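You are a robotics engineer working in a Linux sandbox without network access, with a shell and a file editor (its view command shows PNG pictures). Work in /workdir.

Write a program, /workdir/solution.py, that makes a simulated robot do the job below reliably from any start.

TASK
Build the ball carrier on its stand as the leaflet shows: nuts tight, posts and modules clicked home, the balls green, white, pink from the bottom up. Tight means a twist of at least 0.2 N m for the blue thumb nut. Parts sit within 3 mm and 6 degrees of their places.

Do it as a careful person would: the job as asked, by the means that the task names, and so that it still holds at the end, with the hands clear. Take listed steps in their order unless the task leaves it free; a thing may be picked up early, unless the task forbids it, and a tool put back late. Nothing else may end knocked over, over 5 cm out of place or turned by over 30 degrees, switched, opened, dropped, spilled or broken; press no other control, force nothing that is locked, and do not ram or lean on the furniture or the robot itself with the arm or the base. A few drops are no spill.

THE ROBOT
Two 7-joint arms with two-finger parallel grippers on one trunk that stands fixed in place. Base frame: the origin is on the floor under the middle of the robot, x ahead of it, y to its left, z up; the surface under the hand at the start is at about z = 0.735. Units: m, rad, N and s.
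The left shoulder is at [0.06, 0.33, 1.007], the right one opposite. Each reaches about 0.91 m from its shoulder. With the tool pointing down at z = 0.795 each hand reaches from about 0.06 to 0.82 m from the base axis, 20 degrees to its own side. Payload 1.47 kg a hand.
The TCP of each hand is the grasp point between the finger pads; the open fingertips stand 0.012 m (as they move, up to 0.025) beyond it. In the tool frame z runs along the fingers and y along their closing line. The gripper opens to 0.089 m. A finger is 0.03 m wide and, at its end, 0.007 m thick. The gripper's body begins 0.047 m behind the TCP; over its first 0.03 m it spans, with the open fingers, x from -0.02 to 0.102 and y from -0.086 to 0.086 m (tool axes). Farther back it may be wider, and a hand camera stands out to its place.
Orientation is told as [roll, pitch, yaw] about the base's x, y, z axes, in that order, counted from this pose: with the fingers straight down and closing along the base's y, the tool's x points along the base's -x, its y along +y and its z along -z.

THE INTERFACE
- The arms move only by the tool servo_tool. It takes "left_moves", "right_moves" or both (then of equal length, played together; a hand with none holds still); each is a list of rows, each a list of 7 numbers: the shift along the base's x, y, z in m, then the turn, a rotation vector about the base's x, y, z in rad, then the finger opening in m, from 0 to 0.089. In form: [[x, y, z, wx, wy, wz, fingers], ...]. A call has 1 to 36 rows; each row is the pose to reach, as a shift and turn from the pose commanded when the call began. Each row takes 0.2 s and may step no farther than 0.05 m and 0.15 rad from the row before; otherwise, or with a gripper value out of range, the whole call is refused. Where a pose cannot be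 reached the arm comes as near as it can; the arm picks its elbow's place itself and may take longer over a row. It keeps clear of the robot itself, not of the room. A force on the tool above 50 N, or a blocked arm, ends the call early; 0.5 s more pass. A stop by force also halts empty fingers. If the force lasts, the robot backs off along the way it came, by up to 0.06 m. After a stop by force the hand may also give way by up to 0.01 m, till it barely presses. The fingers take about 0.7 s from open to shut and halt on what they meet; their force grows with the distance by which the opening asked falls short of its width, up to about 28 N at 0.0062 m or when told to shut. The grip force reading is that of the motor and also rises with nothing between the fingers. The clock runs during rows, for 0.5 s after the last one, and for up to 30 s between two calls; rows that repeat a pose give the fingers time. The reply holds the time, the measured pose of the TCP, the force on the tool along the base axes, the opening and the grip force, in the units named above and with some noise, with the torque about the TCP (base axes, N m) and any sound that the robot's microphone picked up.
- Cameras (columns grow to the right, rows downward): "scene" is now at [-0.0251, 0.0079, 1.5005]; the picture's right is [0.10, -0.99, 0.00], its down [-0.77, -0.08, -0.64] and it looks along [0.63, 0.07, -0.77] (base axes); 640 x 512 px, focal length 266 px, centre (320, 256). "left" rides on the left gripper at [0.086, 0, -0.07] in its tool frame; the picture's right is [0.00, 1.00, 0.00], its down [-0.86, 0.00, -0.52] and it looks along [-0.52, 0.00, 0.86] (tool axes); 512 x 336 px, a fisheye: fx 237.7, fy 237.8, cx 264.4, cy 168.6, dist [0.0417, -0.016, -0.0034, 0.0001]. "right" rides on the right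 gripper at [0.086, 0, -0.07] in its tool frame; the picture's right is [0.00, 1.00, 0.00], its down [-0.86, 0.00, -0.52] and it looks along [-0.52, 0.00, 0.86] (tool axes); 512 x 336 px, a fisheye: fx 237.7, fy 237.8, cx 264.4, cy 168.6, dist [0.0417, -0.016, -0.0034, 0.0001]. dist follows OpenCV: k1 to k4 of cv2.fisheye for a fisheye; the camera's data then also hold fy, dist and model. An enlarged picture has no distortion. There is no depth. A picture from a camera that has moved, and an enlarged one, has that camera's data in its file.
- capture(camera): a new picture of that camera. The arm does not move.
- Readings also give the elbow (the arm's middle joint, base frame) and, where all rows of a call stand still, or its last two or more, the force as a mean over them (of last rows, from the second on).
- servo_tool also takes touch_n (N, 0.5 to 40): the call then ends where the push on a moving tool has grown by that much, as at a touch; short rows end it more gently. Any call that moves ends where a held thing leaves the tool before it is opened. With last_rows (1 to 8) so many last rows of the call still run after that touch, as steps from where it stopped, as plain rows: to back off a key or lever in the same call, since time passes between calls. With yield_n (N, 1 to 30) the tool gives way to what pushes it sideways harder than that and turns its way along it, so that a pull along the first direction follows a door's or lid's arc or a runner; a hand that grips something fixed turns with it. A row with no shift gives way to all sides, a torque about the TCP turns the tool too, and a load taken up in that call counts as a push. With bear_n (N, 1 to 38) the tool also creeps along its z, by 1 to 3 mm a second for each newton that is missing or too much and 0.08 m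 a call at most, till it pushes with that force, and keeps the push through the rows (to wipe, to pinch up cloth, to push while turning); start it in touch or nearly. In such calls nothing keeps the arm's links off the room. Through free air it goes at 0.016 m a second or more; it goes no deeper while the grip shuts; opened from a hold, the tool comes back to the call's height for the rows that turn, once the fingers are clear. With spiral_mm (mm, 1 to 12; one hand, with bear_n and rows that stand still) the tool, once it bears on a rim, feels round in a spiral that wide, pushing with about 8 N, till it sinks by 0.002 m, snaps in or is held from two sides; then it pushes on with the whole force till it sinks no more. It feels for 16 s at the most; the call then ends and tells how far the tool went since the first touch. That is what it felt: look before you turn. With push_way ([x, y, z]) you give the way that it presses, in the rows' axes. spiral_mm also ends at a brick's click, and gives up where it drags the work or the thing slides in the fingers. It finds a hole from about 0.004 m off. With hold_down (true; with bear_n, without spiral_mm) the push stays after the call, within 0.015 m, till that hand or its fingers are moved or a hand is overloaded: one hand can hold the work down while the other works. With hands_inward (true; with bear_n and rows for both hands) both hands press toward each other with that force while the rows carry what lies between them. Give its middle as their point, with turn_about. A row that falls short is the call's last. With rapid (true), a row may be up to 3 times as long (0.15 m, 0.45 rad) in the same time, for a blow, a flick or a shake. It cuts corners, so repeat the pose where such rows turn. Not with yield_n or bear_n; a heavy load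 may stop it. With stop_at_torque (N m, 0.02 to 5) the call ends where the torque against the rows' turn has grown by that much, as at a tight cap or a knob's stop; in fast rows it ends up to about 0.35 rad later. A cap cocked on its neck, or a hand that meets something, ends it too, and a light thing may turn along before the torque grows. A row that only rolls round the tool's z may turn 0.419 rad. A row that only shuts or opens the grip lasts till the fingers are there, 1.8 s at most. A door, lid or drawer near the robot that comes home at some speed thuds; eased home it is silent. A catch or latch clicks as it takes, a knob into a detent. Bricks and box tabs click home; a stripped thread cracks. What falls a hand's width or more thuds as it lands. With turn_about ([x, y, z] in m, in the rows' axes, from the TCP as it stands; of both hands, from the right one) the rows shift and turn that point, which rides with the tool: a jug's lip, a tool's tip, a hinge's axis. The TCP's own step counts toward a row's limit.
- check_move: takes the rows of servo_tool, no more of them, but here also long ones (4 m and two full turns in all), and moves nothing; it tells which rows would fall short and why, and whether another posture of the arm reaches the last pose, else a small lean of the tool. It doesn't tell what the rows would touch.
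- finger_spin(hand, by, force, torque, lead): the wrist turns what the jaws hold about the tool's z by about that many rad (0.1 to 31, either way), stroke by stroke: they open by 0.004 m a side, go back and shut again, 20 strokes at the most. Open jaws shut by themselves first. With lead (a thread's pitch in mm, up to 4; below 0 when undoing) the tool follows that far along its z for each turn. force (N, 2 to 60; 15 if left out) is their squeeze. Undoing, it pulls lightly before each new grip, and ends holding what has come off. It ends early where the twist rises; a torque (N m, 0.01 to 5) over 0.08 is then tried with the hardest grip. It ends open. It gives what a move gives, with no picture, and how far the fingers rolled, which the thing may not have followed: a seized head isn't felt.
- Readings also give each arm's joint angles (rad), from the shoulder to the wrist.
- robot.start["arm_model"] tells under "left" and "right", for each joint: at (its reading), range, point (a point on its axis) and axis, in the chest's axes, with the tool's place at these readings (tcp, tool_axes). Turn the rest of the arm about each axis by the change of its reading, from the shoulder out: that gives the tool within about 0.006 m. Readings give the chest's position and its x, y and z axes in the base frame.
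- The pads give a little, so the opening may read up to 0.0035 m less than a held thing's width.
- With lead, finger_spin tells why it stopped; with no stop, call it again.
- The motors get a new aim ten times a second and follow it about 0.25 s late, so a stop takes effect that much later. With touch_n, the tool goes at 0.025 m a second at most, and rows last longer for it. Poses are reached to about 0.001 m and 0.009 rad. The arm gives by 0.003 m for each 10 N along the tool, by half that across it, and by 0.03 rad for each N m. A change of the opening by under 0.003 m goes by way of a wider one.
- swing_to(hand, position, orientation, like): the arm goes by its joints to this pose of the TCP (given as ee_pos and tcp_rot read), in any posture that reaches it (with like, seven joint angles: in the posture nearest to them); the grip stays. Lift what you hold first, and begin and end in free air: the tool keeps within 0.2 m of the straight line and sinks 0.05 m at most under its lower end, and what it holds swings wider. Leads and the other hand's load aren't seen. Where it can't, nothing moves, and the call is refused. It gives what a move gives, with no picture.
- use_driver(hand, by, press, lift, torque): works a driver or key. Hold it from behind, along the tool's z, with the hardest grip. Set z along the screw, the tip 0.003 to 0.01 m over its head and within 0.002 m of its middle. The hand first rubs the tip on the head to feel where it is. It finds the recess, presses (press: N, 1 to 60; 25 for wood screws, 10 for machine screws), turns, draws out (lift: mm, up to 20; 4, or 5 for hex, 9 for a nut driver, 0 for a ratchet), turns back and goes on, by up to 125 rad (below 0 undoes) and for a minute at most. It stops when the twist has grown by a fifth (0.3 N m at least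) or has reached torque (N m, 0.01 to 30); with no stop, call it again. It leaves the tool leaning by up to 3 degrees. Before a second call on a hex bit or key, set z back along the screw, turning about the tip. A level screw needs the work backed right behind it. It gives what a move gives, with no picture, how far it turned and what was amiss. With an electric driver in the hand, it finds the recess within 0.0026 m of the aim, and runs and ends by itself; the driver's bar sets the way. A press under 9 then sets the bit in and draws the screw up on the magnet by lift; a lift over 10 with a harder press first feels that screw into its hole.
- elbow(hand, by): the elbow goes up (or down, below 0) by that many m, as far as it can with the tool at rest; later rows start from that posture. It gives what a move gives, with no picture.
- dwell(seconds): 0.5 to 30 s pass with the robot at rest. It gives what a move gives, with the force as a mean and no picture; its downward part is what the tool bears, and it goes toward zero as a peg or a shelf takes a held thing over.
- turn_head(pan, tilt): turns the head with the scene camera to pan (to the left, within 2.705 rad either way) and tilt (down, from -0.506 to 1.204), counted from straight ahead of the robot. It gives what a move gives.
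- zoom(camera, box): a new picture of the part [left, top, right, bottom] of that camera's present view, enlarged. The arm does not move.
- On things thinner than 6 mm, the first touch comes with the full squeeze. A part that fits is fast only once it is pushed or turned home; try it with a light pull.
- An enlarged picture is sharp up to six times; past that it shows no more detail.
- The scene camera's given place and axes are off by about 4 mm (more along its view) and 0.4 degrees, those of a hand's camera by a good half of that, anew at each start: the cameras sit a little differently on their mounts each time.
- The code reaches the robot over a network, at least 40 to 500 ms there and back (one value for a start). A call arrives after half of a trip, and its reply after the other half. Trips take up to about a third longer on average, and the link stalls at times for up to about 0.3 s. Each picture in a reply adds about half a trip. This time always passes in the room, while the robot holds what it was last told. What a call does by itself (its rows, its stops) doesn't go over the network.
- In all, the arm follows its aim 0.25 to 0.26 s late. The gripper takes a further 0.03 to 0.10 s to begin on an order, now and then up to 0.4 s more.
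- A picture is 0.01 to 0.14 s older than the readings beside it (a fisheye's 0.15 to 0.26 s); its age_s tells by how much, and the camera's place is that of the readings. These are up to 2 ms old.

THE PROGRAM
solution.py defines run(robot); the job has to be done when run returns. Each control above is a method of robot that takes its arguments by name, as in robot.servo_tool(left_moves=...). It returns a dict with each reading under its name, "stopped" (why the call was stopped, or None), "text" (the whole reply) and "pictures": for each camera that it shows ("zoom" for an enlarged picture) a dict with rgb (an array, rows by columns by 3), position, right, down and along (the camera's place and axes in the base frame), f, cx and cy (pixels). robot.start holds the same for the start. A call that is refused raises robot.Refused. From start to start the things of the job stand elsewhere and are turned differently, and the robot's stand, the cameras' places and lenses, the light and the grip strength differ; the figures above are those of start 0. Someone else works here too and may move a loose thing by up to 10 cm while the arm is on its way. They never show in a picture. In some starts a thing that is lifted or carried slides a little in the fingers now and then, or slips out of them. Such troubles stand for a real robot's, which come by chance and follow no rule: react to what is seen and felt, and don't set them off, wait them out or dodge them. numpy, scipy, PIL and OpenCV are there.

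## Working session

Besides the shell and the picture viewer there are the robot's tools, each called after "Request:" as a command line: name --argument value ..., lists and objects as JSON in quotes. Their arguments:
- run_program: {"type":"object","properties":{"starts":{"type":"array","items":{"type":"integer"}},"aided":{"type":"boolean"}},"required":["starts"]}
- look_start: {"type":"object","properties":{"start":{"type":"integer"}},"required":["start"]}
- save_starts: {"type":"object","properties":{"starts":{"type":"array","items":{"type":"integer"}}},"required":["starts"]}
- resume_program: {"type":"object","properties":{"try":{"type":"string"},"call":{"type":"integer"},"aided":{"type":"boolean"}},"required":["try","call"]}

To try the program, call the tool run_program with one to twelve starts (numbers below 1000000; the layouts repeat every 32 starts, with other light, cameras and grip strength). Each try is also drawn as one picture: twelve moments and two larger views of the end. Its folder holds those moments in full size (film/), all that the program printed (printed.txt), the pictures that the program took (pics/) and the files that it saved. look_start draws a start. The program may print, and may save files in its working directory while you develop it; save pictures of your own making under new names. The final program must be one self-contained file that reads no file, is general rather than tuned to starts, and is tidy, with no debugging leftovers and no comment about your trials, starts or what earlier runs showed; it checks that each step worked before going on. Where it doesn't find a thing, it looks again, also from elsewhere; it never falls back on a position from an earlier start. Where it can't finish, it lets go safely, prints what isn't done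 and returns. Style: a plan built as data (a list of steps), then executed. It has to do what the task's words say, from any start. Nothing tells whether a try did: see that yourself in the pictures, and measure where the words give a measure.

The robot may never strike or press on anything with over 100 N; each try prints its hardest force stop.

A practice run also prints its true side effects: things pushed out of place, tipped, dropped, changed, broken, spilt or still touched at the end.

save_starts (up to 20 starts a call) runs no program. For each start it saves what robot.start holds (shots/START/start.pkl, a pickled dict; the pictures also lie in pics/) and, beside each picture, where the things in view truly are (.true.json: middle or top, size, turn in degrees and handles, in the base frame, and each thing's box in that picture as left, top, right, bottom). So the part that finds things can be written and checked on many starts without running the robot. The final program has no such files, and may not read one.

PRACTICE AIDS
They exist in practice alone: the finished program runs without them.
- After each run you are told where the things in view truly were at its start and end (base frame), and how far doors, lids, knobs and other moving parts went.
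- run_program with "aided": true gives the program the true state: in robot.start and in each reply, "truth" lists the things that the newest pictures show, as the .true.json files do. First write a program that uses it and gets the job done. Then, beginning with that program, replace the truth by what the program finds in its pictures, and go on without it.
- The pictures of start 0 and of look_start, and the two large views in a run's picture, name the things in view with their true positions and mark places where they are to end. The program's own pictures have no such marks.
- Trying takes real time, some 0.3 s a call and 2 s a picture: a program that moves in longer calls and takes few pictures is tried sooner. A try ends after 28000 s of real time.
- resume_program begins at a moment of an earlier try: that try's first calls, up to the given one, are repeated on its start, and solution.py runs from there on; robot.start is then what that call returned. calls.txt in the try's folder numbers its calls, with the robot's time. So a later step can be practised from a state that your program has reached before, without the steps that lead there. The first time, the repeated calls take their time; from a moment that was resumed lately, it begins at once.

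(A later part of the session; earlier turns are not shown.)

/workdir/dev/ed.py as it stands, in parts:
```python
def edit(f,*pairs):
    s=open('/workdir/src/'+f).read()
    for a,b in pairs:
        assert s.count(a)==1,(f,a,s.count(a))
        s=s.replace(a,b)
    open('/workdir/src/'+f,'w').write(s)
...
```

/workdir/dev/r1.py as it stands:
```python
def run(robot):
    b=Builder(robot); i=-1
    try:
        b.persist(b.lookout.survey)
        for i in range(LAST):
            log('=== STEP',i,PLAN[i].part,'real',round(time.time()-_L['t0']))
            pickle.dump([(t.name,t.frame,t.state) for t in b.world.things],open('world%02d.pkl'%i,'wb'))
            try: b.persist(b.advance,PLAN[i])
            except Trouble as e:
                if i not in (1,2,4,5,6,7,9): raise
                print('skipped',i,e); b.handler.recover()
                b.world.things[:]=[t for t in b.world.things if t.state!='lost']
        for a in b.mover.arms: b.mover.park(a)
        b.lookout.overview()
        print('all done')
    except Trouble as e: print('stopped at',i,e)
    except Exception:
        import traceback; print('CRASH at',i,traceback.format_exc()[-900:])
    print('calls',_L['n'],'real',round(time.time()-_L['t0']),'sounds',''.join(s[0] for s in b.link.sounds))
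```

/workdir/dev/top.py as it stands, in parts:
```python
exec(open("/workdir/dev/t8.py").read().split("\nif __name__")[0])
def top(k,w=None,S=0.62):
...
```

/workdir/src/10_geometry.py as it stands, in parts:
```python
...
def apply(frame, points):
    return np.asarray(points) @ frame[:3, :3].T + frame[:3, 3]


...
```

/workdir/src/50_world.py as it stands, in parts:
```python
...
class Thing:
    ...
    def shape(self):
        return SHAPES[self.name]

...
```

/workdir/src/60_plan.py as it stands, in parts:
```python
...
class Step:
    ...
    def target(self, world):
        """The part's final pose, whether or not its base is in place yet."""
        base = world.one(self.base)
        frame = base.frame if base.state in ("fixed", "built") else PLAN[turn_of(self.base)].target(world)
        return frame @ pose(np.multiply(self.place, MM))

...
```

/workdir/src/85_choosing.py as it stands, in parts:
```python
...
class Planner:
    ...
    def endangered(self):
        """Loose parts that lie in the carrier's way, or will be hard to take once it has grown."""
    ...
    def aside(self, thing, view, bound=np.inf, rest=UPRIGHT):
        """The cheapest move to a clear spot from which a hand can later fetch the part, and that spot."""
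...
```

```bash
cd /workdir && cat src/70_eyes.py
```

```text
# ------------------------------------------------------------------ looking

WORK_AREA = np.array([[0.24, -0.5], [0.92, 0.66]])
FIXTURES = ("post holder", "ball tray", "wheel tray")
SWING_Z = 1.1                                # the tool is above all things, even if it dips
SURE = 0.55                                  # a search's score that leaves no doubt
PROPPED = (1, 1, 6 * MM, 0.04, 0.04, 1)      # the freedom of a thing that may lie on a tray
MEASURED = (2 * MM, 2 * MM, 0.3 * MM, 0.01, 0.01, 0.03)     # the same for one whose pose is known well
CARRYING_STEP = 0.016                        # of a row, with a part in the hand
# The share of its edges that a part shows from close by if it stands upright.
LEAST_SHARE = {"chassis": 0.35, "nut": 0.6, "headlamp": 0.68, "motor": 0.55, "battery": 0.72, "receiver": 0.65}


class Mover:
    """Takes the hands from place to place, one at a time and clear of all that is known."""

    def __init__(self, link, world):
        self.link, self.world = link, world
        self.arms = [Arm(link, side) for side in ("left", "right")]

    def travel(self, arm, goal, load=None):
        for other in self.arms:
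            if other is not arm:
                self.park(other)
        if load is None and (arm.parked or arm.twisted):
            self.swing(arm, raised(arm, goal, SWING_Z))
        arm.parked = False
        self.lead(arm, goal, load)

    def lead(self, arm, goal, load=None):
        path = route(arm, arm.aim, goal, arm.roll, max(arm.opening, arm.width), self.world.cloud(), load)
        if path is None:
            raise Trouble("no clear way for the hand")
        stop = arm.follow(resampled([arm.aim] + path, CARRYING_STEP if load else 0.035), still=1)
        if stop and (stop != "out of reach" or length(arm.tool[:3, 3] - goal[:3, 3]) > 0.01):
            raise Trouble(stop)

    def swing(self, arm, goal):
        """Take an empty hand up above all things, and there into a fresh posture."""
        if arm.aim[2, 3] < SWING_Z - 0.01:
            top = raised(arm, arm.aim, SWING_Z)
            path = route(arm, arm.aim, top, arm.roll, arm.width, self.world.cloud())
            arm.follow(resampled([arm.aim] + (path or [backed(arm.aim, LOOK_BACK), top]), 0.035))
        return arm.tool[2, 3] > SWING_Z - 0.02 and arm.swing(goal)

    def park(self, arm):
        """Take an arm out of the way and out of the head's view."""
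        goal = pose([0.27, arm.sign * 0.54, SWING_Z], rotation=tool_axes(arm.sign * 2.6))
        if not arm.parked and not self.swing(arm, goal):
            self.lead(arm, goal)
        arm.parked = True

    def vantage(self, arms, point, distance, yaws=np.arange(0, 360, 30), unlike=None):
        """A hand and its pose for a look at the point; the yaws count from the arm's bearing.

        The look is steep; or, given earlier views, slanting, open and from another side than they.
        """
        ray, cloud = np.array([-0.375, 0, 0.927]), around(self.world.cloud(), point)
        options = []
        for farther, lean, yaw, arm in product((1, 1.3), (0, 20, -20, 40, -40), yaws, arms):
            axes = tool_axes(arm.bearing(point) + np.radians(yaw)) @ turn([0, np.radians(lean), 0])
            tool = pose(point - axes @ (CAMERA[:3, 3] + farther * distance * ray), rotation=axes)
            options.append(((lean / 25) ** 2 + 10 * (farther - 1) + strain(arm, [tool]) + 0.3 * arm.parked, arm, tool))
        eyes = np.array([apply(tool, CAMERA[:3, 3]) for _, _, tool in options])
        sights = unit(eyes - point)
        costs = np.array([cost for cost, _, _ in options]) + 10 * np.abs((1 if unlike is None else 0.9) - sights[:, 2])
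        if unlike is not None:
            costs += 6 * sum((shape.struck(frame, point + 0.015 * sights, sights) >= 0 for shape, frame in self.world.others()), 0)
            costs += sum(8 * np.maximum(0, 1 - length(sights - unit(view.eye - point)) / 0.7) for view in unlike)
        for index in np.argsort(costs):
            _, arm, tool = options[index]
            if costs[index] < np.inf and clearance(arm, tool, OPEN, cloud) > MARGIN and tool[2, 3] > CRUISE_Z + 0.02:
                return arm, tool
        return None, None


class Lookout:
    """Keeps the world up to date by the head's camera and the hands'."""

    def __init__(self, link, world, mover):
        self.link, self.world, self.mover = link, world, mover
        self.mount = np.eye(4)
        self.lens = self.view = self.before = None

    def overview(self):
        """The whole work area from the head, with the arms out of the way."""
        for arm in self.mover.arms:
            self.mover.park(arm)
        if self.lens is None:
            self.link.call("turn_head", pan=0.08, tilt=0.9)
            self.lens = self.link.call("capture", camera="scene")["pictures"]["scene"]
        corners = View(self.lens).project(np.array([[x, y, TABLE_Z] for x, y in product(*WORK_AREA.T)]))
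        (left, top), (right, bottom) = corners.min(0).astype(int), corners.max(0).astype(int)
        width = int(0.56 * (right - left))
        top = (top + bottom) // 2 - int(0.45 * width)
        tiles = [self.link.call("zoom", camera="scene", box=[int(x), int(top), int(x + width), int(top + 0.8 * width)])
                 for x in (left, right - width)]
        self.view = View(stitched(*(tile["pictures"]["zoom"] for tile in tiles)), self.mount)
        return self.view

    def peek(self, arms, point, distance, radius, **options):
        """A hand's view of a patch of the bench, or None if no hand gets there."""
        arm, tool = self.mover.vantage(arms, point, distance, **options)
        if arm is None:
            return None
        arm.opening = OPEN
        self.mover.travel(arm, tool)
        return arm.look(point + radius * np.array([[1, 0, 0], [-1, 0, 0], [0, 1, 0], [0, -1, 0]]))

    def spots(self, view, name, centre, half_spans, least=SURE, itself=None, rests=(UPRIGHT,)):
        """Poses of a thing of that name in a view, at places that no other is known to fill."""
        found = search(view, name, centre, half_spans, self.world.others(itself), rests=rests)
        return [frame for frame, score in found if score > least and self.world.vacant(name, frame, itself)]

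    def sweep(self, first):
        """Views by the hands of patches all over the work area, from one point outward."""
        patches = [np.array([x, y, TABLE_Z]) for x in (0.72, 0.42) for y in (-0.27, 0.05, 0.4)]
        for patch in sorted([first * [1, 1, 0] + UP * TABLE_Z, *patches], key=lambda patch: length(patch - first)):
            view = self.peek(self.mover.arms, patch, 0.34, 0.22)
            if view:
                yield view, patch

    def seek(self, name, least=SURE):
        """The pose of a thing that stands upright: looked for from the head, then by the hands."""
        centre, half_spans = WORK_AREA.mean(0), np.ptp(WORK_AREA, axis=0) / 2
        for frame in self.spots(self.view, name, centre, half_spans, least):
            return frame
        hints = self.spots(self.view, name, centre, half_spans, 0.35) + [pose([*centre, TABLE_Z])]
        for view, patch in self.sweep(hints[0][:3, 3]):
            for frame in self.spots(view, name, patch, (0.22, 0.22)):
                return frame
        raise Trouble(f"the {name} is nowhere to be seen")

    def survey(self):
        """Find the fixtures and all the parts, and set the cameras right. Tells that it is through."""
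        world, view = self.world, self.overview()
        world.things.clear()
        world.things.append(Thing("stand", self.seek("stand"), "fixed"))
        for aside in (0.01, 0.8):
            guess = pose(world.one("stand").frame[:3, 3] + [0.145, aside, 0])
            frame = locate(view, "leaflet", guess, 0.09, 0.15)[0]
            world.things.append(Thing("leaflet", locate(view, "leaflet", frame, 0.02, 0.04)[0], "fixed"))
        for name in FIXTURES:
            world.things.append(Thing(name, self.seek(name, least=0.47), "fixed"))
        world.things += [Thing("post", frame) for frame in world.sockets()]
        unseen = [step.part for step in PLAN if step.part != "post"] + ["gear"]
        for name in sorted(unseen, key=lambda name: name == "white ball"):
            for frame in self.spots(view, name, WORK_AREA.mean(0), np.ptp(WORK_AREA, axis=0) / 2)[:1]:
                world.things.append(Thing(name, frame, "fixed" if name == "gear" else "loose"))
                unseen.remove(name)
        if "deck" in unseen:
            world.things.append(Thing("deck", self.seek("deck")))
            unseen.remove("deck")
        for arm in self.mover.arms[::-1]:
            self.calibrate_hand(arm)
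        self.calibrate_head()
        for name in unseen:
            if name != "gear":
                world.things.append(Thing(name, self.seek(name)))
        return True

    def calibrate_hand(self, arm):
        """Measure how a hand's camera sits, by looking at both ends of the deck from two sides."""
        deck = self.world.one("deck")
        for _ in range(3):
            views = [self.peek([arm], apply(deck.frame, [x, 0, 0.01]), 0.19, 0.085, yaws=yaws)
                     for x, yaws in ((-0.06, (90, 60)), (0.06, (90, 60)), (0.06, (270, 240)), (-0.06, (270, 240)))]
            views = [view for view in views if view]
            if len(views) > 2:
                others = self.world.others(deck)
                start = locate(views[0], "deck", deck.frame, 0.025, 0.05, others)[0]
                mount, frame, share = calibrate(views, deck.shape, start, others)
                log("calibrated", arm.side, len(views), share, mount[:3, 3] / MM, np.degrees(turn_between(np.eye(4), mount)), frame)
                if share > 0.6:
                    arm.mount = mount
                    return
            self.refresh()
        raise Trouble("a hand's camera could not be set right")

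    def calibrate_head(self):
        """Correct the head's camera, and all that it found, by what the hands see of the fixtures."""
        eye, axes = self.view.eye, self.view.frame[:3, :3]
        rows, offsets, measured = [], [], {}
        for thing in map(self.world.one, ("wheel tray", "stand", "post holder")):
            view = self.peek(self.mover.arms, thing.middle, 0.2 if thing.name == "stand" else 0.3, thing.shape.radius + 0.02)
            frame, share = locate(view, thing.name, thing.frame, 0.025, 0.04, self.world.others(thing)) if view else (None, 0)
            log("fixture", thing.name, share, frame, thing.frame)
            if share > 0.4:
                measured[thing] = frame
                for end in (thing.shape.low, thing.shape.high):
                    seen, true = apply(thing.frame, end), apply(frame, end)
                    for normal in np.linalg.svd([seen - eye])[2][1:]:
                        rows.append(np.hstack([normal @ axes, np.cross(seen - eye, normal) @ axes]))
                        offsets.append((true - seen) @ normal)
        if self.world.one("stand") not in measured:
            raise Trouble("the stand could not be measured")
        step = robust_step(np.array(rows), np.array(offsets), 0.1, 0.03, [4 * MM] * 3 + [0.007] * 3, np.zeros(6))
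        change = self.view.frame @ pose(step[:3], rotation=turn(step[3:])) @ inverse(self.view.frame)
        self.mount = self.mount @ pose(step[:3], rotation=turn(step[3:]))
        self.view.remount(self.mount)
        for thing in self.world.things:
            ray = apply(change, thing.middle) - self.view.eye
            shift = self.view.eye + ray * (thing.middle[2] - self.view.eye[2]) / ray[2] - thing.middle
            thing.frame = measured.get(thing, moved(thing.frame, shift, UP * yaw_of(change)))
        for post, frame in zip(self.world.named("post"), self.world.sockets()):
            post.frame = frame

    def refresh(self):
        """Check from the head that the loose parts lie where they were; look for those that are lost."""
        view = self.overview()
        for thing in self.world.things:
            if thing.state == "loose" and thing.name != "post" and not thing.astray or thing.name == "gear":
                if locate(view, thing.name, thing.frame, 5 * MM, 0.04, self.world.others(thing))[1] < 0.45:
                    for frame in self.spots(view, thing.name, thing.middle, (0.16, 0.16), SURE, thing)[:1]:
                        if length(apply(frame, thing.shape.middle) - thing.middle) > 0.012:
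                            log("moved", thing.name, thing.frame, frame)
                            thing.frame, thing.examined = frame, False
        for thing in self.world.things:
            if thing.state == "lost":
                self.find(thing)
        self.before = view

    def find(self, thing):
        """Look for a part that has fallen or was moved, till it has been measured from close by."""
        tried = []
        for point in self.leads(thing):
            if all(length(point - other) > 0.035 for other in tried):
                tried.append(point)
                frame = self.examine(thing, point)
                if frame is not None and length(apply(frame, thing.shape.middle) - point) > 0.035:
                    frame = self.examine(thing, apply(frame, thing.shape.middle), frame)
                if frame is not None:
                    thing.frame, thing.state, thing.examined = frame, "loose", True
                    log("found", thing.name, thing.frame, thing.astray)
                    return
        raise Trouble(f"the {thing.name} is nowhere to be seen")

    def leads(self, thing):
        """Points near which a lost part may lie, the likeliest first."""
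        cloud, last = self.world.cloud(), thing.middle
        for ray in changes(self.view, self.before or self.view, thing.shape, WORK_AREA):
            for height in (0.015, 0.07, 0.15, 0.24):
                point = self.view.eye + ray * (TABLE_Z + height - self.view.eye[2]) / ray[2]
                if height < 0.02 or length(cloud - point).min() < 0.03:
                    yield point
        below = near(cloud[cloud[:, 2] < last[2]], last, 0.02)
        yield np.array([*last[:2], below[:, 2].max(initial=TABLE_Z) + 0.015])
        for view, patch in self.sweep(last):
            for frame in self.spots(view, thing.name, patch, (0.22, 0.22), 0.4, thing, RESTS.get(thing.name, [UPRIGHT])[:4])[:2]:
                yield apply(frame, thing.shape.middle)

    def examine(self, thing, point, guess=None):
        """The pose of a part that lies near a point in any way, from three sides; or None."""
        name, shape, views = thing.name, thing.shape, []
        span = shape.radius + 0.05
        for _ in range(3):
            view = self.peek(self.mover.arms, point, 0.16 + 0.7 * shape.radius, span, unlike=views)
            views += [view] if view else []
        cloud = self.world.cloud(thing)

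        def possible(frame):
            height = lowest(shape, frame)
            return (height > -4 * MM and min(height, shape.gap(frame, cloud, 0.01)) < 7 * MM
                    and self.world.vacant(name, frame, thing))

        guesses = [thing.frame if guess is None else guess] + sketches(views, name, point, span)
        frame, share = reconstruct(views, name, guesses, self.world.others(thing), possible)
        log("examine", name, point / MM, len(views), share, frame, keep(views, name, point, self.world))
        if share < min(0.52, LEAST_SHARE.get(name, 1) + 0.08) or len(views) < 2:
            return None
        frame = straightened(name, frame)
        for rest in RESTS.get(name, [UPRIGHT]) if lowest(shape, frame) < 3 * MM else ():
            lying = resting(name, rest)
            error = np.cross(frame[:3, :3] @ lying[2, :3], UP)
            if frame[2, :3] @ lying[2, :3] > 0 and length(error) < min(0.1, 4 * MM / shape.radius):
                frame = turned(frame, shape.middle, error)
                frame = fit(views, shape, moved(frame, -UP * lowest(shape, frame)), LYING, self.world.others(thing))[0]
        return frame

    def inspect(self, arm, thing):
        """Measure a loose thing from close by. Tells whether it is there."""
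        view = arm.look(apply(thing.frame, thing.shape.hull), 22)
        others = self.world.others(thing)
        if thing.examined:
            frame, share = locate(view, thing.name, thing.frame, 4 * MM, 0, others, MEASURED)
        elif thing.name == "post":
            frame, share = locate(view, "post", thing.frame, 4 * MM, 0, others, (1, 1, MM, 0.02, 0.02, 1e-5))
        elif thing.shape.radius > 0.1:
            frame, share = locate(view, thing.name, thing.frame, 7 * MM, 0.03, others)
        else:
            found = search(view, thing.name, thing.middle, (thing.shape.radius + 0.02,) * 2, others, 2, False)
            frame, share = found[0] if found else (thing.frame, 0)
            if any(tray.shape.gap(tray.frame, apply(frame, thing.shape.skin), MM) < MM
                   for tray in map(self.world.one, FIXTURES)):
                frame, share = fit([view], thing.shape, frame, PROPPED if thing.name in FOLDS else PROPPED[:3] + (1e-5,) * 3,
                                   others, (4, 3, 2, 1.5, 1.2, 1.2))
        log("inspect", thing.name, share, frame, thing.frame)
        there = share > (0.33 if thing.examined else LEAST_SHARE.get(thing.name, 0.5))
        if there:
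            off = yaw_of(frame) - yaw_of(thing.frame)
            same = off - wrap(off, 2 * np.pi / FOLDS[thing.name]) if thing.name in FOLDS else off
            thing.frame = frame if thing.examined else frame @ pose(yaw=-same)
        return there

    def confirm(self, arm, thing, step):
        """Whether a part that a hand has just left is seen at its place on the carrier."""
        shape, place, others = thing.shape, thing.frame, self.world.others(thing)
        view = arm.look(near(thing.skin, place[:3, 3], 0.085), 22)
        if thing.name in BALLS:
            cap = thing.skin[length(thing.skin - thing.middle - 0.026 * unit(UP + unit(view.eye - thing.middle))) < 0.014]
            colour = np.full(len(cap), shape.solids[0].colour)
            log("verify", view.sample(colour, cap).mean(), place, place)
            if view.sample(colour, cap).mean() > 0.4:
                return True
        else:
            frame, share = fit([view], shape, place, MEASURED, others, (4, 3, 2, 1.2, 1.2))
            log("verify", share, frame, place)
            if share > 0.48 and step.fits(frame, place):
                return True
        frame = self.examine(thing, thing.middle)
        return frame is not None and step.fits(frame, place)
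```

```bash
cd /workdir && cat src/80_handling.py
```

```text
# ---------------------------------------------------------------- handling

SQUEEZE = 0.02                                           # how far short of a part's width the jaws aim
KEPT = (MM, 0.5 * MM, 0.1 * MM, 0.003, 0.003, 0.01)      # how far off a held part may be, tool axes
SLID = (3 * MM, 0.5 * MM, 3 * MM, 0.02, 0.1, 0.02)       # the same for one that has slid
STEADY = (3 * MM, 3 * MM, 1e-5, 1e-5, 1e-5, 0.01)        # how far off the carrier may be, base axes
SEATED = 3 * MM                                          # a part that stops no higher is down
ENGAGED = 8.6 * MM                                       # a nut that stops no higher has its stud in it
THREAD_PITCH = 1.25                                      # mm
TIGHT = 0.35                                             # N m, the twist that is asked for
TIGHT_ENOUGH = 0.24                                      # N m, where the fingers can give no more
# Where a part is offered, try after try: mm from its place along the tool's x and y.
PROBES = ((0, 0), (0, 0), (1.2, 0), (-1.2, 0), (0, 0), (0, 1), (0, -1), (0, 0), (2.4, 0), (-2.4, 0), (1, 1), (-1, -1))


@dataclass
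class Hold:
    """A part in a hand."""
    arm: Arm
    thing: Thing
    pose: np.ndarray        # in the tool's frame
    width: float
    origin: np.ndarray      # where it was taken from

    @property
    def load(self):
        return self.thing.shape, self.pose

    @property
    def frame(self):
        return self.arm.tool @ self.pose

    @property
    def gripped(self):
        return abs(self.arm.width - self.width) < 3 * MM

    def tool_for(self, frame):
        return frame @ inverse(self.pose)

    def aim_for(self, point):
        """The aim that brings the part's foot to a point without turning the tool."""
        arm = self.arm
        return moved(arm.aim, point - arm.aim[:3, 3] - arm.tool[:3, :3] @ self.pose[:3, 3])

    def height(self, place):
        """How far the part stands above a place."""
        return (apply(self.frame, self.thing.shape.middle) - apply(place, self.thing.shape.middle))[2]

    def check(self):
        if not self.gripped:
            raise Trouble(f"the {self.thing.name} has left the hand")


class Handler:
    """Takes parts, carries them and lets them go."""

    def __init__(self, link, world, mover, lookout):
        self.link, self.world, self.mover, self.lookout = link, world, mover, lookout
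        self.hold = None

    def grip(self, move):
        """Look at a part from close by and close the jaws on it."""
        arm, thing = move.arm, move.thing
        arm.opening = move.opening
        self.mover.travel(arm, backed(thing.frame @ move.pick.tool, LOOK_BACK))
        if not self.lookout.inspect(arm, thing):
            thing.state = "lost"
            raise Trouble(f"the {thing.name} is not where it was")
        tool = thing.frame @ move.pick.tool
        cost, opening = pick_cost(arm, thing, move.pick, around(self.world.cloud(thing), thing.middle))
        if cost > move.cost + 4 or length(turn_between(arm.tool, tool)) > 0.3:
            raise Trouble(f"the {thing.name} lies otherwise than was planned for")
        arm.opening = opening
        between = apply(inverse(tool), thing.skin)
        reach = tip_reach(opening) - between[np.abs(between[:, 0]) < 0.02, 2].min()
        start, before = backed(tool, LOOK_BACK), backed(tool, min(LOOK_BACK, reach + 8 * MM))
        if (arm.follow(glide(arm.aim, start, 0.02) + glide(start, before, 0.015), still=1)
                or arm.slide(tool, 0.005, still=1, touch_n=4)) and length(arm.tool[:3, 3] - tool[:3, 3]) > 2.5 * MM:
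            raise Trouble(f"a finger met something on its way to the {thing.name}")
        arm.set_fingers(move.pick.width - SQUEEZE)
        log("closed", arm.width / MM, move.pick.width / MM, arm.reading("finger_force"), (arm.tool[:3, 3] - tool[:3, 3]) / MM, "elbow", (arm.reading("elbow") - arm.posture(arm.tool).elbow) / MM)
        if not -4.5 * MM < arm.width - move.pick.width < 2 * MM:
            raise Trouble(f"the jaws did not close on the {thing.name}")
        in_hand, symmetry = inverse(arm.tool) @ thing.frame, move.pick.tool @ inverse(move.place.tool)
        in_hand[1, 3] = inverse(move.pick.tool)[1, 3]
        self.hold = Hold(arm, thing, in_hand @ symmetry, arm.width, thing.frame @ symmetry)
        thing.state = "held"
        return self.hold

    def lift(self, hold):
        if hold.arm.slide(moved(hold.arm.aim, UP * LIFT), 0.008):
            raise Trouble(f"the {hold.thing.name} did not come up")
        hold.check()

    def carry(self, hold, tool):
        """Take a part somewhere, and see there how it sits in the hand."""
        self.mover.travel(hold.arm, tool, hold.load)
        self.review(hold)

    def review(self, hold):
        """See how a part sits in the hand."""
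        arm, shape, others = hold.arm, hold.thing.shape, self.world.others()
        hold.check()
        if hold.thing.name in BALLS:
            return
        skin = apply(hold.frame, shape.skin)
        views = [arm.look(near(skin, arm.tool[:3, 3], 0.075), 16)]
        if hold.thing.name == "post":
            views.append(arm.look(skin[shape.skin[:, 2] < 0.075], 8))
        kept, share = fit(views, shape, hold.frame, KEPT, others, (2, 1.2, 1.2), arm.tool[:3, :3])
        slid, slid_share = fit(views, shape, hold.frame, SLID, others, (6, 4, 3, 2, 1.2, 1.2), arm.tool[:3, :3])
        log("review", hold.frame, "kept", share, kept, "slid", slid_share, slid, arm.width / MM)
        if max(share, slid_share) > 0.25:
            hold.pose = inverse(arm.tool) @ (kept if share > 0.6 * slid_share else slid)

    def let_go(self, hold, frame, state):
        """Open the jaws and draw the hand back."""
        arm = hold.arm
        hold.thing.frame, hold.thing.state, self.hold = frame, state, None
        arm.set_fingers(max(arm.width, hold.width + MM + LET_GO))
        arm.slide(backed(arm.aim, LOOK_BACK), 0.012, still=1)

    def offer(self, hold, place, height, probe=(0, 0)):
        """Bring a part upright over a place, and down to that height. Gives the place as it is aimed at."""
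        arm = hold.arm
        aimed = moved(place, arm.tool[:3, :2] @ np.multiply(probe, MM) * [1, 1, 0])
        level = max(height, hold.height(place))
        arm.slide(hold.tool_for(moved(aimed, UP * level)), 0.015, still=1)
        arm.slide(hold.aim_for(aimed[:3, 3] + UP * height), 0.005, still=1, touch_n=3)
        log("above", hold.frame, aimed)
        return aimed

    def lower(self, hold, place, height, touch=3):
        """Go straight down till the part is at that height above a place, or touches. Gives its height."""
        arm = hold.arm
        drop = hold.height(place) - height
        arm.slide(moved(arm.aim, -UP * drop), max(drop / 35, 1.2 * MM), touch_n=touch)
        log("lowered", hold.height(place) / MM, hold.frame, arm.reading("contact_force"), arm.reading("moment"))
        hold.check()
        return hold.height(place)

    def lift_off(self, hold, place, height):
        """Draw a part straight up to that height above a place."""
        hold.arm.slide(moved(hold.arm.aim, UP * max(0, height - hold.height(place))), 0.005)

    def feel(self, hold, push):
        """Rub a part round in a small spiral on what it has met, till it sinks in."""
        hold.arm.follow([hold.arm.aim] * 6, bear_n=push, push_way=[0, 0, -1], spiral_mm=3)
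        log("pressed", hold.frame, hold.arm.reading("contact_force"))
        hold.check()

    def put_down(self, hold, frame):
        """Set a part down on the bench or in its holder."""
        thing = hold.thing
        plugged = thing.name == "post" and tilt_of(frame) < 0.1
        for probe in PROBES if plugged else PROBES[:1]:
            self.lift_off(hold, frame, 0.02)
            self.carry(hold, hold.tool_for(moved(frame, UP * LIFT)))
            self.offer(hold, frame, 13 * MM, probe)
            if self.lower(hold, frame, -4 * MM) > 2 * SEATED and plugged:
                self.feel(hold, 2)
                self.lower(hold, frame, -4 * MM)
            if hold.height(frame) < 2 * SEATED:
                break
        unsure = thing.astray and not plugged or hold.height(frame) > 2 * SEATED
        thing.examined = False
        self.let_go(hold, frame, "lost" if unsure else "loose")

    def stations(self, hold, berth):
        """Poses from which a hand that holds a part may measure the base round its berth."""
        arm, cloud = hold.arm, around(self.world.cloud(), berth.frame[:3, 3])
        hover = hold.tool_for(moved(berth.frame, UP * berth.hover))
        long = hold.thing.shape.radius > 0.1
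        shifts = [(0, -0.075), (0, 0.075)] if long else [(-0.04, 0), (-0.02, -0.045), (-0.02, 0.045)]

        def cost(tool):
            return strain(arm, [tool]) + crowding(clearance(arm, tool, arm.width, cloud, hold.load) - 0.012)

        beside = [min((moved(hover, hover[:3, :2] @ shift * [1, 1, 0] + UP * rise) for rise in (0, 0.015, 0.03)), key=cost)
                  for shift in shifts]
        beside = sorted(beside, key=lambda tool: round(cost(tool), 0))
        beside = beside[:1] + [tool for tool in beside[1:] if cost(tool) < 20]
        return beside if long else [hover] + [tool for tool in beside if cost(tool) < 20]

    def sight(self, hold, base, berth):
        """Carry a part to its berth, and measure the base from there with the same hand."""
        views, best = [], (0, base.frame)
        for tool in self.stations(hold, berth):
            self.carry(hold, tool)
            view = hold.arm.look(near(base.skin, berth.frame[:3, 3], 0.085), 12)
            view.jaws.append((hold.thing.shape, hold.frame))
            views.append(view)
            others = self.world.others(base)
            frame, share = fit(views, base.shape, base.frame, STEADY, others, (4, 3, 2, 1.2, 1.2))
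            if share < 0.68:
                shifted = fit(views, base.shape, locate(view, base.name, base.frame, 0.018, 0.08, others)[0], LYING, others)
                frame, share = shifted if shifted[1] > share + 0.12 else (frame, share)
            log("sight", base.name, share, frame, base.frame)
            best = max(best, (share + 0.06 * len(views), frame), key=lambda one: one[0])
            if best[0] > 0.66:
                break
        if best[0] < 0.55:
            raise Trouble(f"the {base.name} could not be measured")
        change = best[1] @ inverse(base.frame)
        for thing in self.world.things:
            if thing is base or thing.state == base.state == "built":
                thing.frame = squared(change @ thing.frame)
        if len(views) > 1:
            self.carry(hold, hold.tool_for(moved(change @ berth.frame, UP * berth.hover)))

    def mount(self, hold, step):
        """Bring a held part to its place on the carrier and join it there."""
        arm, entry = hold.arm, step.entry * MM
        for attempt, probe in enumerate(PROBES):
            self.sight(hold, self.world.one(step.base), step.berth(self.world))
            place = step.target(self.world)
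            if step.joint == "thread" and tilt_of(POINTING_DOWN @ hold.pose[:3, :3]) > 0.06:
                raise Trouble(f"the {step.part} sits askew in the hand")
            self.offer(hold, place, entry + 4 * MM, probe)
            if getattr(self, step.joint)(hold, step, place, attempt):
                return
            sagged = hold.height(place) - entry
            if 1.5 * MM < sagged < 8 * MM:
                hold.pose = inverse(arm.tool) @ moved(hold.frame, -UP * sagged)
            self.lift_off(hold, place, entry + 14 * MM)
        raise Trouble(f"the {step.part} did not go home")

    def leave(self, hold, step):
        """Let go of a part that is joined, and see that it stays at its place."""
        log("seated", hold.frame, step.target(self.world))
        self.let_go(hold, step.target(self.world), "built")
        if not self.lookout.confirm(hold.arm, hold.thing, step):
            hold.thing.state = "lost"
            raise Trouble(f"the {step.part} is not at its place")

    def rest(self, hold, step, place, attempt):
        """Lower a part till it lies on the one below, feeling its way onto the pegs."""
        if self.lower(hold, place, -3 * MM) > SEATED:
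            self.feel(hold, step.push)
        return hold.height(place) < 1.5 * SEATED

    def fall(self, hold, step, place, attempt):
        """Lower a part as far as the hand can go with it."""
        goal = step.release * MM
        limit = (step.entry - 1) * MM if step.part == "wheelset" else goal + SEATED
        if self.lower(hold, place, goal) > limit and attempt % 2 and step.part != "wheelset":
            self.feel(hold, step.push)
            self.lower(hold, place, min(goal, hold.height(place)))
        return hold.height(place) < limit

    def click(self, hold, step, place, attempt):
        """Push a part down, each time harder, till it is heard to snap."""
        clicks, entered = self.link.clicks, (step.entry - 2) * MM
        if self.lower(hold, place, -4 * MM) > entered and self.link.clicks <= clicks and attempt % 2:
            self.feel(hold, step.push)
        for force in (7, 12):
            if self.link.clicks <= clicks and hold.height(place) < entered:
                self.lower(hold, place, -(2 + 0.6 * force) * MM, force)
        return self.link.clicks > clicks

    def thread(self, hold, step, place, attempt):
        """Set a nut on its stud and spin it down."""
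        if self.lower(hold, place, 0) > ENGAGED:
            self.feel(hold, step.push)
            self.lift_off(hold, hold.frame, 2 * MM)
            if self.lower(hold, place, 0) > ENGAGED:
                return False
        self.review(hold)
        if hold.height(place) > ENGAGED + MM or tilt_of(hold.frame) > 0.08:
            return False
        self.tighten(hold, place)
        return True

    def tighten(self, hold, place):
        """Spin a nut that has its stud in it till it is tight."""
        arm = hold.arm
        for _ in range(8):
            text = self.link.call("finger_spin", hand=arm.side, by=13, force=15, torque=TIGHT, lead=THREAD_PITCH)["text"]
            arm.aim, arm.opening = arm.tool, arm.width
            log("spun", hold.height(place) / MM, hold.frame, arm.reading("contact_force"), arm.width / MM)
            stalled = [float(torque) for torque in re.findall(r"at about (\d+\.\d+) N m", text)]
            if "rose to the torque" in text or max(stalled, default=0) >= TIGHT_ENOUGH:
                if hold.height(place) < 1.5 * SEATED:
                    return
                break
            if arm.width < hold.width:
                break
            centre = [*place[:2, 3], arm.aim[2, 3] + max(0, -hold.height(place))]
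            arm.slide(pose(centre, rotation=tool_axes(yaw_and_lean(arm.aim)[0])), still=1)
        self.let_go(hold, hold.frame, "lost")
        raise Trouble("the nut did not come tight")

    def recover(self):
        """After a trouble: put back what is held, and get the hands clear."""
        hold = self.hold
        if hold and hold.gripped:
            self.lift_off(hold, hold.frame, LIFT)
            self.put_down(hold, hold.origin)
        elif hold:
            hold.thing.frame, hold.thing.state, self.hold = hold.frame, "lost", None
        for arm in self.mover.arms:
            if not arm.parked:
                arm.set_fingers(max(arm.opening, arm.width + LET_GO))
                arm.slide(raised(arm, backed(arm.aim, 0.04), 0), 0.012)
```

```bash
cd /workdir && cat src/85_choosing.py dev/t8.py; ls runs | tail -30; ls
```

```text
# ---------------------------------------------------------------- choosing

EASY = 2.0          # a move that costs less leaves room for error
AWKWARD = 4.5       # a move that costs more is worth some preparation
RIGHTING = 20       # what it adds to a move's cost to turn a part up
ROOM = 0.045        # the clear bench that a part is best set down with, on every side


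class Planner:
    """Decides which hand moves which part where."""

    def __init__(self, world, arms):
        self.world, self.arms = world, arms
        self.passed = {}

    def carrier(self, index):
        """The carrier as it will be when the plan has come to that step."""
        return np.vstack([self.world.one("stand").skin]
                         + [apply(step.target(self.world), SHAPES[step.part].skin) for step in PLAN[:index]])

    def cloud_at(self, index, *left_out):
        """All that will stand on the bench when the plan has come to that step."""
        return np.vstack([self.carrier(index)] + [
            thing.skin for thing in self.world.standing(*left_out)
            if thing.state == "fixed" or thing.state == "loose" and turn_of(thing.name) >= index])

    def fetch(self, step, without=None, bound=np.inf):
        """The cheapest way to bring a part straight to the carrier; the nearer part if two are alike."""
        best, berth = None, step.berth(self.world)
        for thing in sorted(self.world.named(step.part, "loose"), key=lambda thing: length(thing.middle - berth.frame[:3, 3])):
            if thing is not without:
                picker = Picker(self.arms, thing, self.world.cloud(thing, without))
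                best = picker.best(berth, best.cost - 0.5 if best else bound) or best
        return best

    def endangered(self):
        """Loose parts that lie in the carrier's way, or will be hard to take once it has grown."""
        for thing in self.world.things:
            if thing.state != "loose" or thing.name in ("chassis", "post"):
                continue
            if length(self.passed.get(thing, UP) - thing.middle) < 5 * MM:
                continue
            index = turn_of(thing.name)
            gap = thing.shape.gap(thing.frame, self.carrier(index)[len(SHAPES["stand"].skin):], 0.13)
            if gap < 8 * MM:
                yield thing
            elif gap < 0.13 and not (later := Picker(self.arms, thing, self.cloud_at(index, thing))).best(bound=EASY):
                now = Picker(self.arms, thing, self.world.cloud(thing)).best()
                if now and not later.best(bound=now.cost + 1):
                    yield thing
            self.passed[thing] = thing.middle

    def hindrances(self, step, cost):
        """Loose parts without which a step would be much easier than that cost."""
        points = [step.target(self.world)[:3, 3]] + [thing.middle for thing in self.world.named(step.part, "loose")]

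        def distance(thing):
            return length(thing.skin[:, None, :2] - np.array(points)[:, :2]).min()

        loose = [thing for thing in self.world.things if thing.state == "loose" and thing.name != "post"]
        for thing in sorted(loose, key=distance):
            if distance(thing) < 0.11 and self.fetch(step, thing, min(cost - 2.5, 2 * AWKWARD)):
                yield thing

    def clear_spots(self, thing, view, cloud, rest):
        """Poses for a part that rests in that way on bare bench, the roomiest first."""
        stand = self.world.one("stand").frame
        grid = level_grid(stand[:3, 3] + [-0.1, 0.03, 0], (0.17, 0.44), 0.02).reshape(-1, 3)
        wider = level_grid(stand[:3, 3] + [-0.1, 0.03, 0], (0.25, 0.52), 0.01)
        tree = cKDTree(np.vstack([cloud, wider[~view.over_bench(wider) & view.shows(wider)]])[:, :2])
        carrier = cKDTree(self.carrier(len(PLAN))[:, :2])
        lying = resting(thing.name, rest)
        folds = folds_of(thing.name, lying)
        rim = contour(*apply(lying, thing.shape.hull).max(0)[:2], 0.01, 0.012)[0]
        spots = []
        for yaw in np.arange(0, 2 * np.pi / folds, np.pi / 2) if folds else [0.0]:
            points = grid[:, None] + np.vstack([rim, rim / 2]) @ turn(UP * yaw).T
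            bare = view.sample(np.full(len(grid), "bench"), points, 1).mean(1)
            vacated = thing.shape.distances(apply(inverse(thing.frame), points)).min(-1) < 0.02
            bare += vacated.mean(1)
            room = np.minimum(tree.query(points[..., :2])[0], 0.6 * carrier.query(points[..., :2])[0]).min(1)
            reach = np.max([length(grid[:, :2] - arm.shoulder[:2]) for arm in self.arms], 0)
            merit = np.minimum(room, ROOM) - 0.1 * np.maximum(reach - 0.58, 0) - 0.02 * length(grid - thing.middle)
            spots += [(merit[k], pose(grid[k], yaw)) for k in np.flatnonzero((bare > 0.85) & (room > 0.012))]
        chosen = []
        for _, frame in sorted(spots, key=lambda spot: -spot[0]):
            if all(length(frame[:3, 3] - other[:3, 3]) > 0.05 or yaw_of(frame) != yaw_of(other) for other in chosen):
                chosen.append(frame)
                yield frame @ lying

    def aside(self, thing, view, bound=np.inf, rest=UPRIGHT):
        """The cheapest move to a clear spot from which a hand can later fetch the part, and that spot."""
        index = turn_of(thing.name)
        later, berth = self.cloud_at(index, thing), PLAN[index].berth(self.world) if rest == UPRIGHT else None
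        picker = Picker(self.arms, thing, self.world.cloud(thing))
        easiest = picker.best(bound=min(bound, 40))
        if not easiest:
            return None, None
        least = easiest.cost + RIGHTING * (tilt_of(thing.frame) > 0.5)
        if thing.name == "post":
            spots = [frame for frame in self.world.sockets() if self.world.vacant("post", frame, thing)]
        else:
            spots = islice(self.clear_spots(thing, view, picker.cloud, rest), 40)
        best = None, None
        for count, frame in enumerate(spots):
            move = picker.best(Berth(frame), min(bound, 2 * least + AWKWARD))
            onward = move and Picker(self.arms, replace(thing, frame=frame), later).best(berth, min(bound - move.cost, 3 * AWKWARD))
            if onward:
                best, bound = (move, frame), move.cost + onward.cost
            if best[0] and bound < least + 0.5 + 0.3 * count:
                break
        return best

    def rescue(self, thing, step, view):
        """The move that takes a fallen part back toward upright, and the spot where it ends."""
        if thing.name == step.part and (tilt_of(thing.frame) < 0.3 or thing.name == "post"):
            picker = Picker(self.arms, thing, self.world.cloud(thing))
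            direct = picker.best(step.berth(self.world), AWKWARD)
            if direct:
                return direct, None
        halfway = [rest for rest in RESTS.get(thing.name, ()) if np.abs(rest).max() == 90 and tilt_of(thing.frame) > 2]
        for rest in [UPRIGHT] + halfway:
            move, spot = self.aside(thing, view, rest=rest)
            if move:
                return move, spot
        return None, None

    def next_move(self, step, view):
        """The next move toward a step, with the spot on the bench where it ends, if it ends on one."""
        for thing in self.world.things:
            if thing.state == "loose" and thing.astray:
                move, spot = self.rescue(thing, step, view)
                if move:
                    return move, spot
        for thing in self.endangered():
            move, spot = self.aside(thing, view)
            if move:
                return move, spot
        direct = self.fetch(step)
        cost = direct.cost if direct else np.inf
        if cost > AWKWARD and not (direct and step.part == "post"):
            for thing in self.hindrances(step, cost):
                move, spot = self.aside(thing, view, 3 * AWKWARD if direct else np.inf)
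                if move:
                    return move, spot
            for thing in self.world.named(step.part, "loose") if step.part != "post" else ():
                move, spot = self.aside(thing, view, cost - 2)
                if move:
                    return move, spot
        if direct is None:
            raise Trouble(f"no hand can bring the {step.part}")
        return direct, None
# offline planner check on true layouts
exec(open('/workdir/dev/t6.py').read().split("if __name__")[0])
STANDS={0:(611,105),1:(610,207),2:(574,109),3:(528,63),4:(619,160),5:(516,14),6:(672,55),7:(516,58),9:(567,119),11:(627,53),13:(571,152),14:(529,174),15:(677,118),17:(585,108),18:(523,108),8:(522,210)}
class FakeArm(Arm):
    def __init__(s,side): s.side=side; s.sign=1 if side=='left' else -1; s.shoulder=np.array([0.06,s.sign*0.33,1.007]); s.shunned=[]
class FakeView:
    def __init__(s,c): s.c=c
    def shows(s,p): return np.ones(p.shape[:-1],bool)
    def over_bench(s,p): return s.sample(0,p,0)>0
    def sample(s,col,p,b): return ((p[...,0]>s.c[0]-0.265)&(p[...,1]>s.c[1]-0.44)).astype(float)
def layout(k):
    w=World(); c=np.array([*STANDS[k],735])*MM
    for n,d,yaw in (('stand',(0,0),-90),('post holder',(58,-300),90),('ball tray',(-10,-300),90),('wheel tray',(33,274),90),('gear',(-77,505),0),('leaflet',(148,10),0),('leaflet',(148,800),0)):
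        w.things.append(Thing(n,pose(c+np.array([*d,0])*MM,np.radians(yaw)),'fixed'))
    for x in (-69,-23,23,69): w.things.append(Thing('post',w.one('post holder').frame@pose([x*MM,0,0.015])))
    for n,ts in truth(k).items():
        for t in ts:
            if n not in SHAPES: continue
            yaw=np.radians(t['yaw']); p=np.array(t['centre'])-turn(UP*yaw)@SHAPES[n].middle; p[2]=max(0.735,p[2]) if n=='wheelset' or 'ball' in n else 0.735
            w.things.append(Thing(n,pose(p,yaw)))
    return w,FakeView(c)
def log(*a): pass
if __name__=='__main__':
  arms=[FakeArm('left'),FakeArm('right')]
  for k in map(int,sys.argv[1].split(',')):
    w,view=layout(k); out=[]; T0=time.time(); P=Planner(w,arms)
    for st in PLAN:
        t0=time.time()
        for tries in range(8):
            try: move,spot=P.next_move(st,view)
            except Trouble as e: out.append('%s:NONE'%st.part); move=None; break
            if spot is None: break
            out.append('<%s %s%d/%.1f to %d,%d>'%(move.thing.name,move.arm.side[0],round(np.degrees(np.arcsin((move.thing.frame@move.pick.tool)[2,0]))),move.cost,*(spot[:2,3]*1e3))); move.thing.frame=spot
        th=move.thing if move else w.named(st.part,'loose')[0]
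        if move:
            a=move.arm; berth=st.berth(w)
            s=moved(th.frame@move.pick.tool,UP*LIFT); g=moved(berth.frame@move.place.tool,UP*berth.hover)
            r=route(a,s,g,None,move.pick.width,w.cloud(th),(th.shape,inverse(move.pick.tool)))
            if move.cost>1.5 or not r: out.append('%s:%s%d/%.1f%s'%(st.part[:6],a.side[0],round(np.degrees(np.arcsin((move.thing.frame@move.pick.tool)[2,0]))),move.cost,'' if r else ' NOROUTE'))
        th.frame=st.target(w); th.state='built'
        if time.time()-t0>10: out.append('[%s %.0fs]'%(st.part[:4],time.time()-t0))
    print(k,' '.join(out),'%.0fs'%(time.time()-T0),flush=True)
017_start0
017_start1
017_start11
017_start13
017_start17
017_start2
017_start3
017_start5
017_start7
017_start9
018_start0
018_start11
018_start15
018_start18
018_start2
018_start3
018_start33
018_start4
018_start41
018_start5
018_start6
018_start7
019_start32
019_start35
019_start37
019_start39
019_start41
019_start43
019_start45
019_start49
__pycache__
dev
pics
runs
shots
solution.py
src
start0
```

```bash
cd /workdir && sed -i "s/'sounds',''.join(s\[0\] for s in b.link.sounds)/'clicks',b.link.clicks/" dev/r1.py && tail -2 dev/r1.py && (timeout 500 python dev/t8.py 6 > /tmp/t8_6.txt 2>&1 &) ; timeout 500 python dev/t8.py 7 > /tmp/t8_7.txt 2>&1; sleep 5; cat /tmp/t8_6.txt /tmp/t8_7.txt
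```

```text
        import traceback; print('CRASH at',i,traceback.format_exc()[-900:])
    print('calls',_L['n'],'real',round(time.time()-_L['t0']),'clicks',b.link.clicks)
7 <white ball l0/0.0 to 316,-12> <battery l0/0.0 to 296,-112> 27s
```

```bash
cd /workdir && sleep 60; cat /tmp/t8_6.txt; ps aux | grep t8 | head
```

```text
agent     7633  0.0  0.0   7696  3216 ?        S    23:23   0:00 timeout 500 python dev/t8.py 6
agent     7661  0.0  0.0   4320  2680 ?        S    23:25   0:00 grep t8
```

```bash
cd /workdir && pkill -f t8.py; cat > dev/t13.py <<'E'
import sys,cProfile,pstats,signal
sys.argv=['x',sys.argv[1]]
src=open('/workdir/dev/t8.py').read().replace("        th.frame=st.target(w)","        print(st.part,'%.0f'%(time.time()-t0),out[-2:],flush=True)\n        th.frame=st.target(w)")
pr=cProfile.Profile()
def stop(*a):
    import traceback; traceback.print_stack(limit=12); pr.disable(); pstats.Stats(pr).sort_stats('cumtime').print_stats(22); sys.exit()
signal.signal(signal.SIGALRM,stop); signal.alarm(150)
pr.enable()
exec(src)
E
python dev/t13.py 6 2>&1 | cut -c1-170 | tail -70
```

```text
chassis 18 ['<deck l0/0.0 to 552,-55>', '<deck l0/0.0 to 552,-55>']
  File "<string>", line 30, in <module>
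  File "/workdir/src/85_choosing.py", line 136, in next_move
    move, spot = self.aside(thing, view)
  File "/workdir/src/85_choosing.py", line 107, in aside
    onward = move and Picker(self.arms, replace(thing, frame=frame), later).best(berth, min(bound - move.cost, 3 * AWKWARD))
  File "/workdir/src/50_world.py", line 271, in best
    self.picks[arm, pick] = pick_cost(arm, self.thing, pick, self.round_thing)
  File "/workdir/src/50_world.py", line 205, in pick_cost
    return best[0] + max(headroom_cost(arm, at, best[1], cloud) for at in (looking, lifted)), best[1]
  File "/workdir/src/50_world.py", line 205, in <genexpr>
    return best[0] + max(headroom_cost(arm, at, best[1], cloud) for at in (looking, lifted)), best[1]
  File "/workdir/src/50_world.py", line 177, in headroom_cost
    return 4 * any(clearance(arm, raised(arm, tool, tool[2, 3] + rise), opening, cloud, enough=6 * MM) < 5 * MM
  File "/workdir/src/50_world.py", line 177, in <genexpr>
    return 4 * any(clearance(arm, raised(arm, tool, tool[2, 3] + rise), opening, cloud, enough=6 * MM) < 5 * MM
  File "/workdir/src/50_world.py", line 129, in clearance
    gap = hand_shape(round(opening / MM)).gap(tool, cloud, min(enough, apply(tool, HAND_BODY.hull)[:, 2].min() - TABLE_Z))
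  File "/workdir/src/10_geometry.py", line 216, in gap
    near = local[within(local, self.low - enough, self.high + enough)]
  File "/workdir/src/10_geometry.py", line 238, in within
    def within(points, low, high):
  File "/workdir/dev/t13.py", line 6, in stop
    import traceback; traceback.print_stack(limit=12); pr.disable(); pstats.Stats(pr).sort_stats('cumtime').print_stats(22); sys.exit()
         46676956 function calls (46544966 primitive calls) in 149.946 seconds

   Ordered by: cumulative time
   List reduced from 2364 to 22 due to restriction <22>

   ncalls  tottime  percall  cumtime  percall filename:lineno(function)
    405/1    0.017    0.000  150.002  150.002 {built-in method builtins.exec}
        9    0.001    0.000  147.256   16.362 /workdir/src/85_choosing.py:128(next_move)
        9    0.005    0.001  144.538   16.060 /workdir/src/85_choosing.py:91(aside)
       97    0.185    0.002  137.220    1.415 /workdir/src/50_world.py:256(best)
     7146    0.284    0.000  117.745    0.016 /workdir/src/50_world.py:181(pick_cost)
    59362    5.212    0.000   76.338    0.001 /workdir/src/50_world.py:127(clearance)
    14485    0.058    0.000   64.544    0.004 {built-in method builtins.any}
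     9392    0.082    0.000   59.082    0.006 /workdir/src/50_world.py:174(headroom_cost)
99656/22096    0.049    0.000   58.750    0.003 {built-in method builtins.max}
    13988    0.024    0.000   58.666    0.004 /workdir/src/50_world.py:205(<genexpr>)
    44003    0.210    0.000   58.314    0.001 /workdir/src/50_world.py:177(<genexpr>)
    85466    4.043    0.000   57.889    0.001 /workdir/src/10_geometry.py:213(gap)
   115513   13.352    0.000   48.706    0.000 /workdir/src/40_arm.py:116(posture)
174123/135019    0.167    0.000   27.830    0.000 {built-in method builtins.min}
    24110    0.084    0.000   27.138    0.001 /workdir/src/50_world.py:197(<genexpr>)
   170930   24.192    0.000   24.192    0.000 /workdir/src/10_geometry.py:238(within)
  1679524    1.958    0.000   20.677    0.000 /workdir/src/10_geometry.py:68(length)
     4575    0.100    0.000   19.250    0.004 /workdir/src/50_world.py:282(best_place)
   180115   19.051    0.000   19.087    0.000 /workdir/src/10_geometry.py:47(apply)
    34858    0.440    0.000   17.845    0.001 /workdir/src/50_world.py:290(raised)
```

```bash
cd /workdir && cat dev/ed.py && python - <<'E'
exec(open('dev/ed.py').read())
edit('src/85_choosing.py',("""        for thing in self.endangered():
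            move, spot = self.aside(thing, view)
            if move:
                return move, spot""","""        for thing in self.endangered():
            move, spot = self.aside(thing, view)
            if move:
                self.passed[thing] = apply(spot, thing.shape.middle)
                return move, spot"""))
E
(timeout 560 python dev/t8.py 6 > /tmp/t8_6.txt 2>&1 &) ; sed -i 's/signal.alarm(150)/signal.alarm(500)/' dev/t13.py; sed -i 's/^pr.enable()//' dev/t13.py;  python dev/t13.py 4 2>&1 | cut -c1-200 | tail -30; cat /tmp/t8_6.txt
```

```text
def edit(f,*pairs):
    s=open('/workdir/src/'+f).read()
    for a,b in pairs:
        assert s.count(a)==1,(f,a,s.count(a))
        s=s.replace(a,b)
    open('/workdir/src/'+f,'w').write(s)
def between(f,a,b,new):
    s=open('/workdir/src/'+f).read(); i=s.index(a); j=s.index(b,i) if b else len(s)
    open('/workdir/src/'+f,'w').write(s[:i]+new+s[j:])
chassis 8 ['<wheelset l0/0.0 to 439,250>']
wheelset 1 ['<wheelset l0/0.0 to 439,250>']
wheelset 1 ['<wheelset l0/0.0 to 439,250>']
deck 3 ['<wheelset l0/0.0 to 439,250>', 'deck:r42/17.1']
nut 1 ['<wheelset l0/0.0 to 439,250>', 'deck:r42/17.1']
nut 2 ['<wheelset l0/0.0 to 439,250>', 'deck:r42/17.1']
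headlamp 1 ['<wheelset l0/0.0 to 439,250>', 'deck:r42/17.1']
motor 4 ['deck:r42/17.1', 'motor:r10/4.1']
battery 1 ['deck:r42/17.1', 'motor:r10/4.1']
receiver 2 ['motor:r10/4.1', 'receiver:NONE']
post 2 ['receiver:NONE', 'post:l10/1.6']
post 6 ['post:l10/1.6', 'post:l-20/4.0']
post 2 ['post:l10/1.6', 'post:l-20/4.0']
post 3 ['post:l-20/4.0', 'post:r20/4.8']
teal frame 1 ['post:l-20/4.0', 'post:r20/4.8']
purple frame 1 ['post:l-20/4.0', 'post:r20/4.8']
green ball 3 ['post:l-20/4.0', 'post:r20/4.8']
white ball 6 ['post:r20/4.8', '<white ball r30/5.2 to 479,-70>']
pink ball 1 ['<white ball r30/5.2 to 479,-70>', 'pink ball:NONE']
cross 1 ['<white ball r30/5.2 to 479,-70>', 'pink ball:NONE']
4 <wheelset l0/0.0 to 439,250> deck:r42/17.1 motor:r10/4.1 receiver:NONE post:l10/1.6 post:l-20/4.0 post:r20/4.8 <white ball r30/5.2 to 479,-70> pink ball:NONE 50sTraceback (most recent call last):
  File "<stdin>", line 2, in <module>
  File "<string>", line 2, in edit
FileNotFoundError: [Errno 2] No such file or directory: '/workdir/src/src/85_choosing.py'
```

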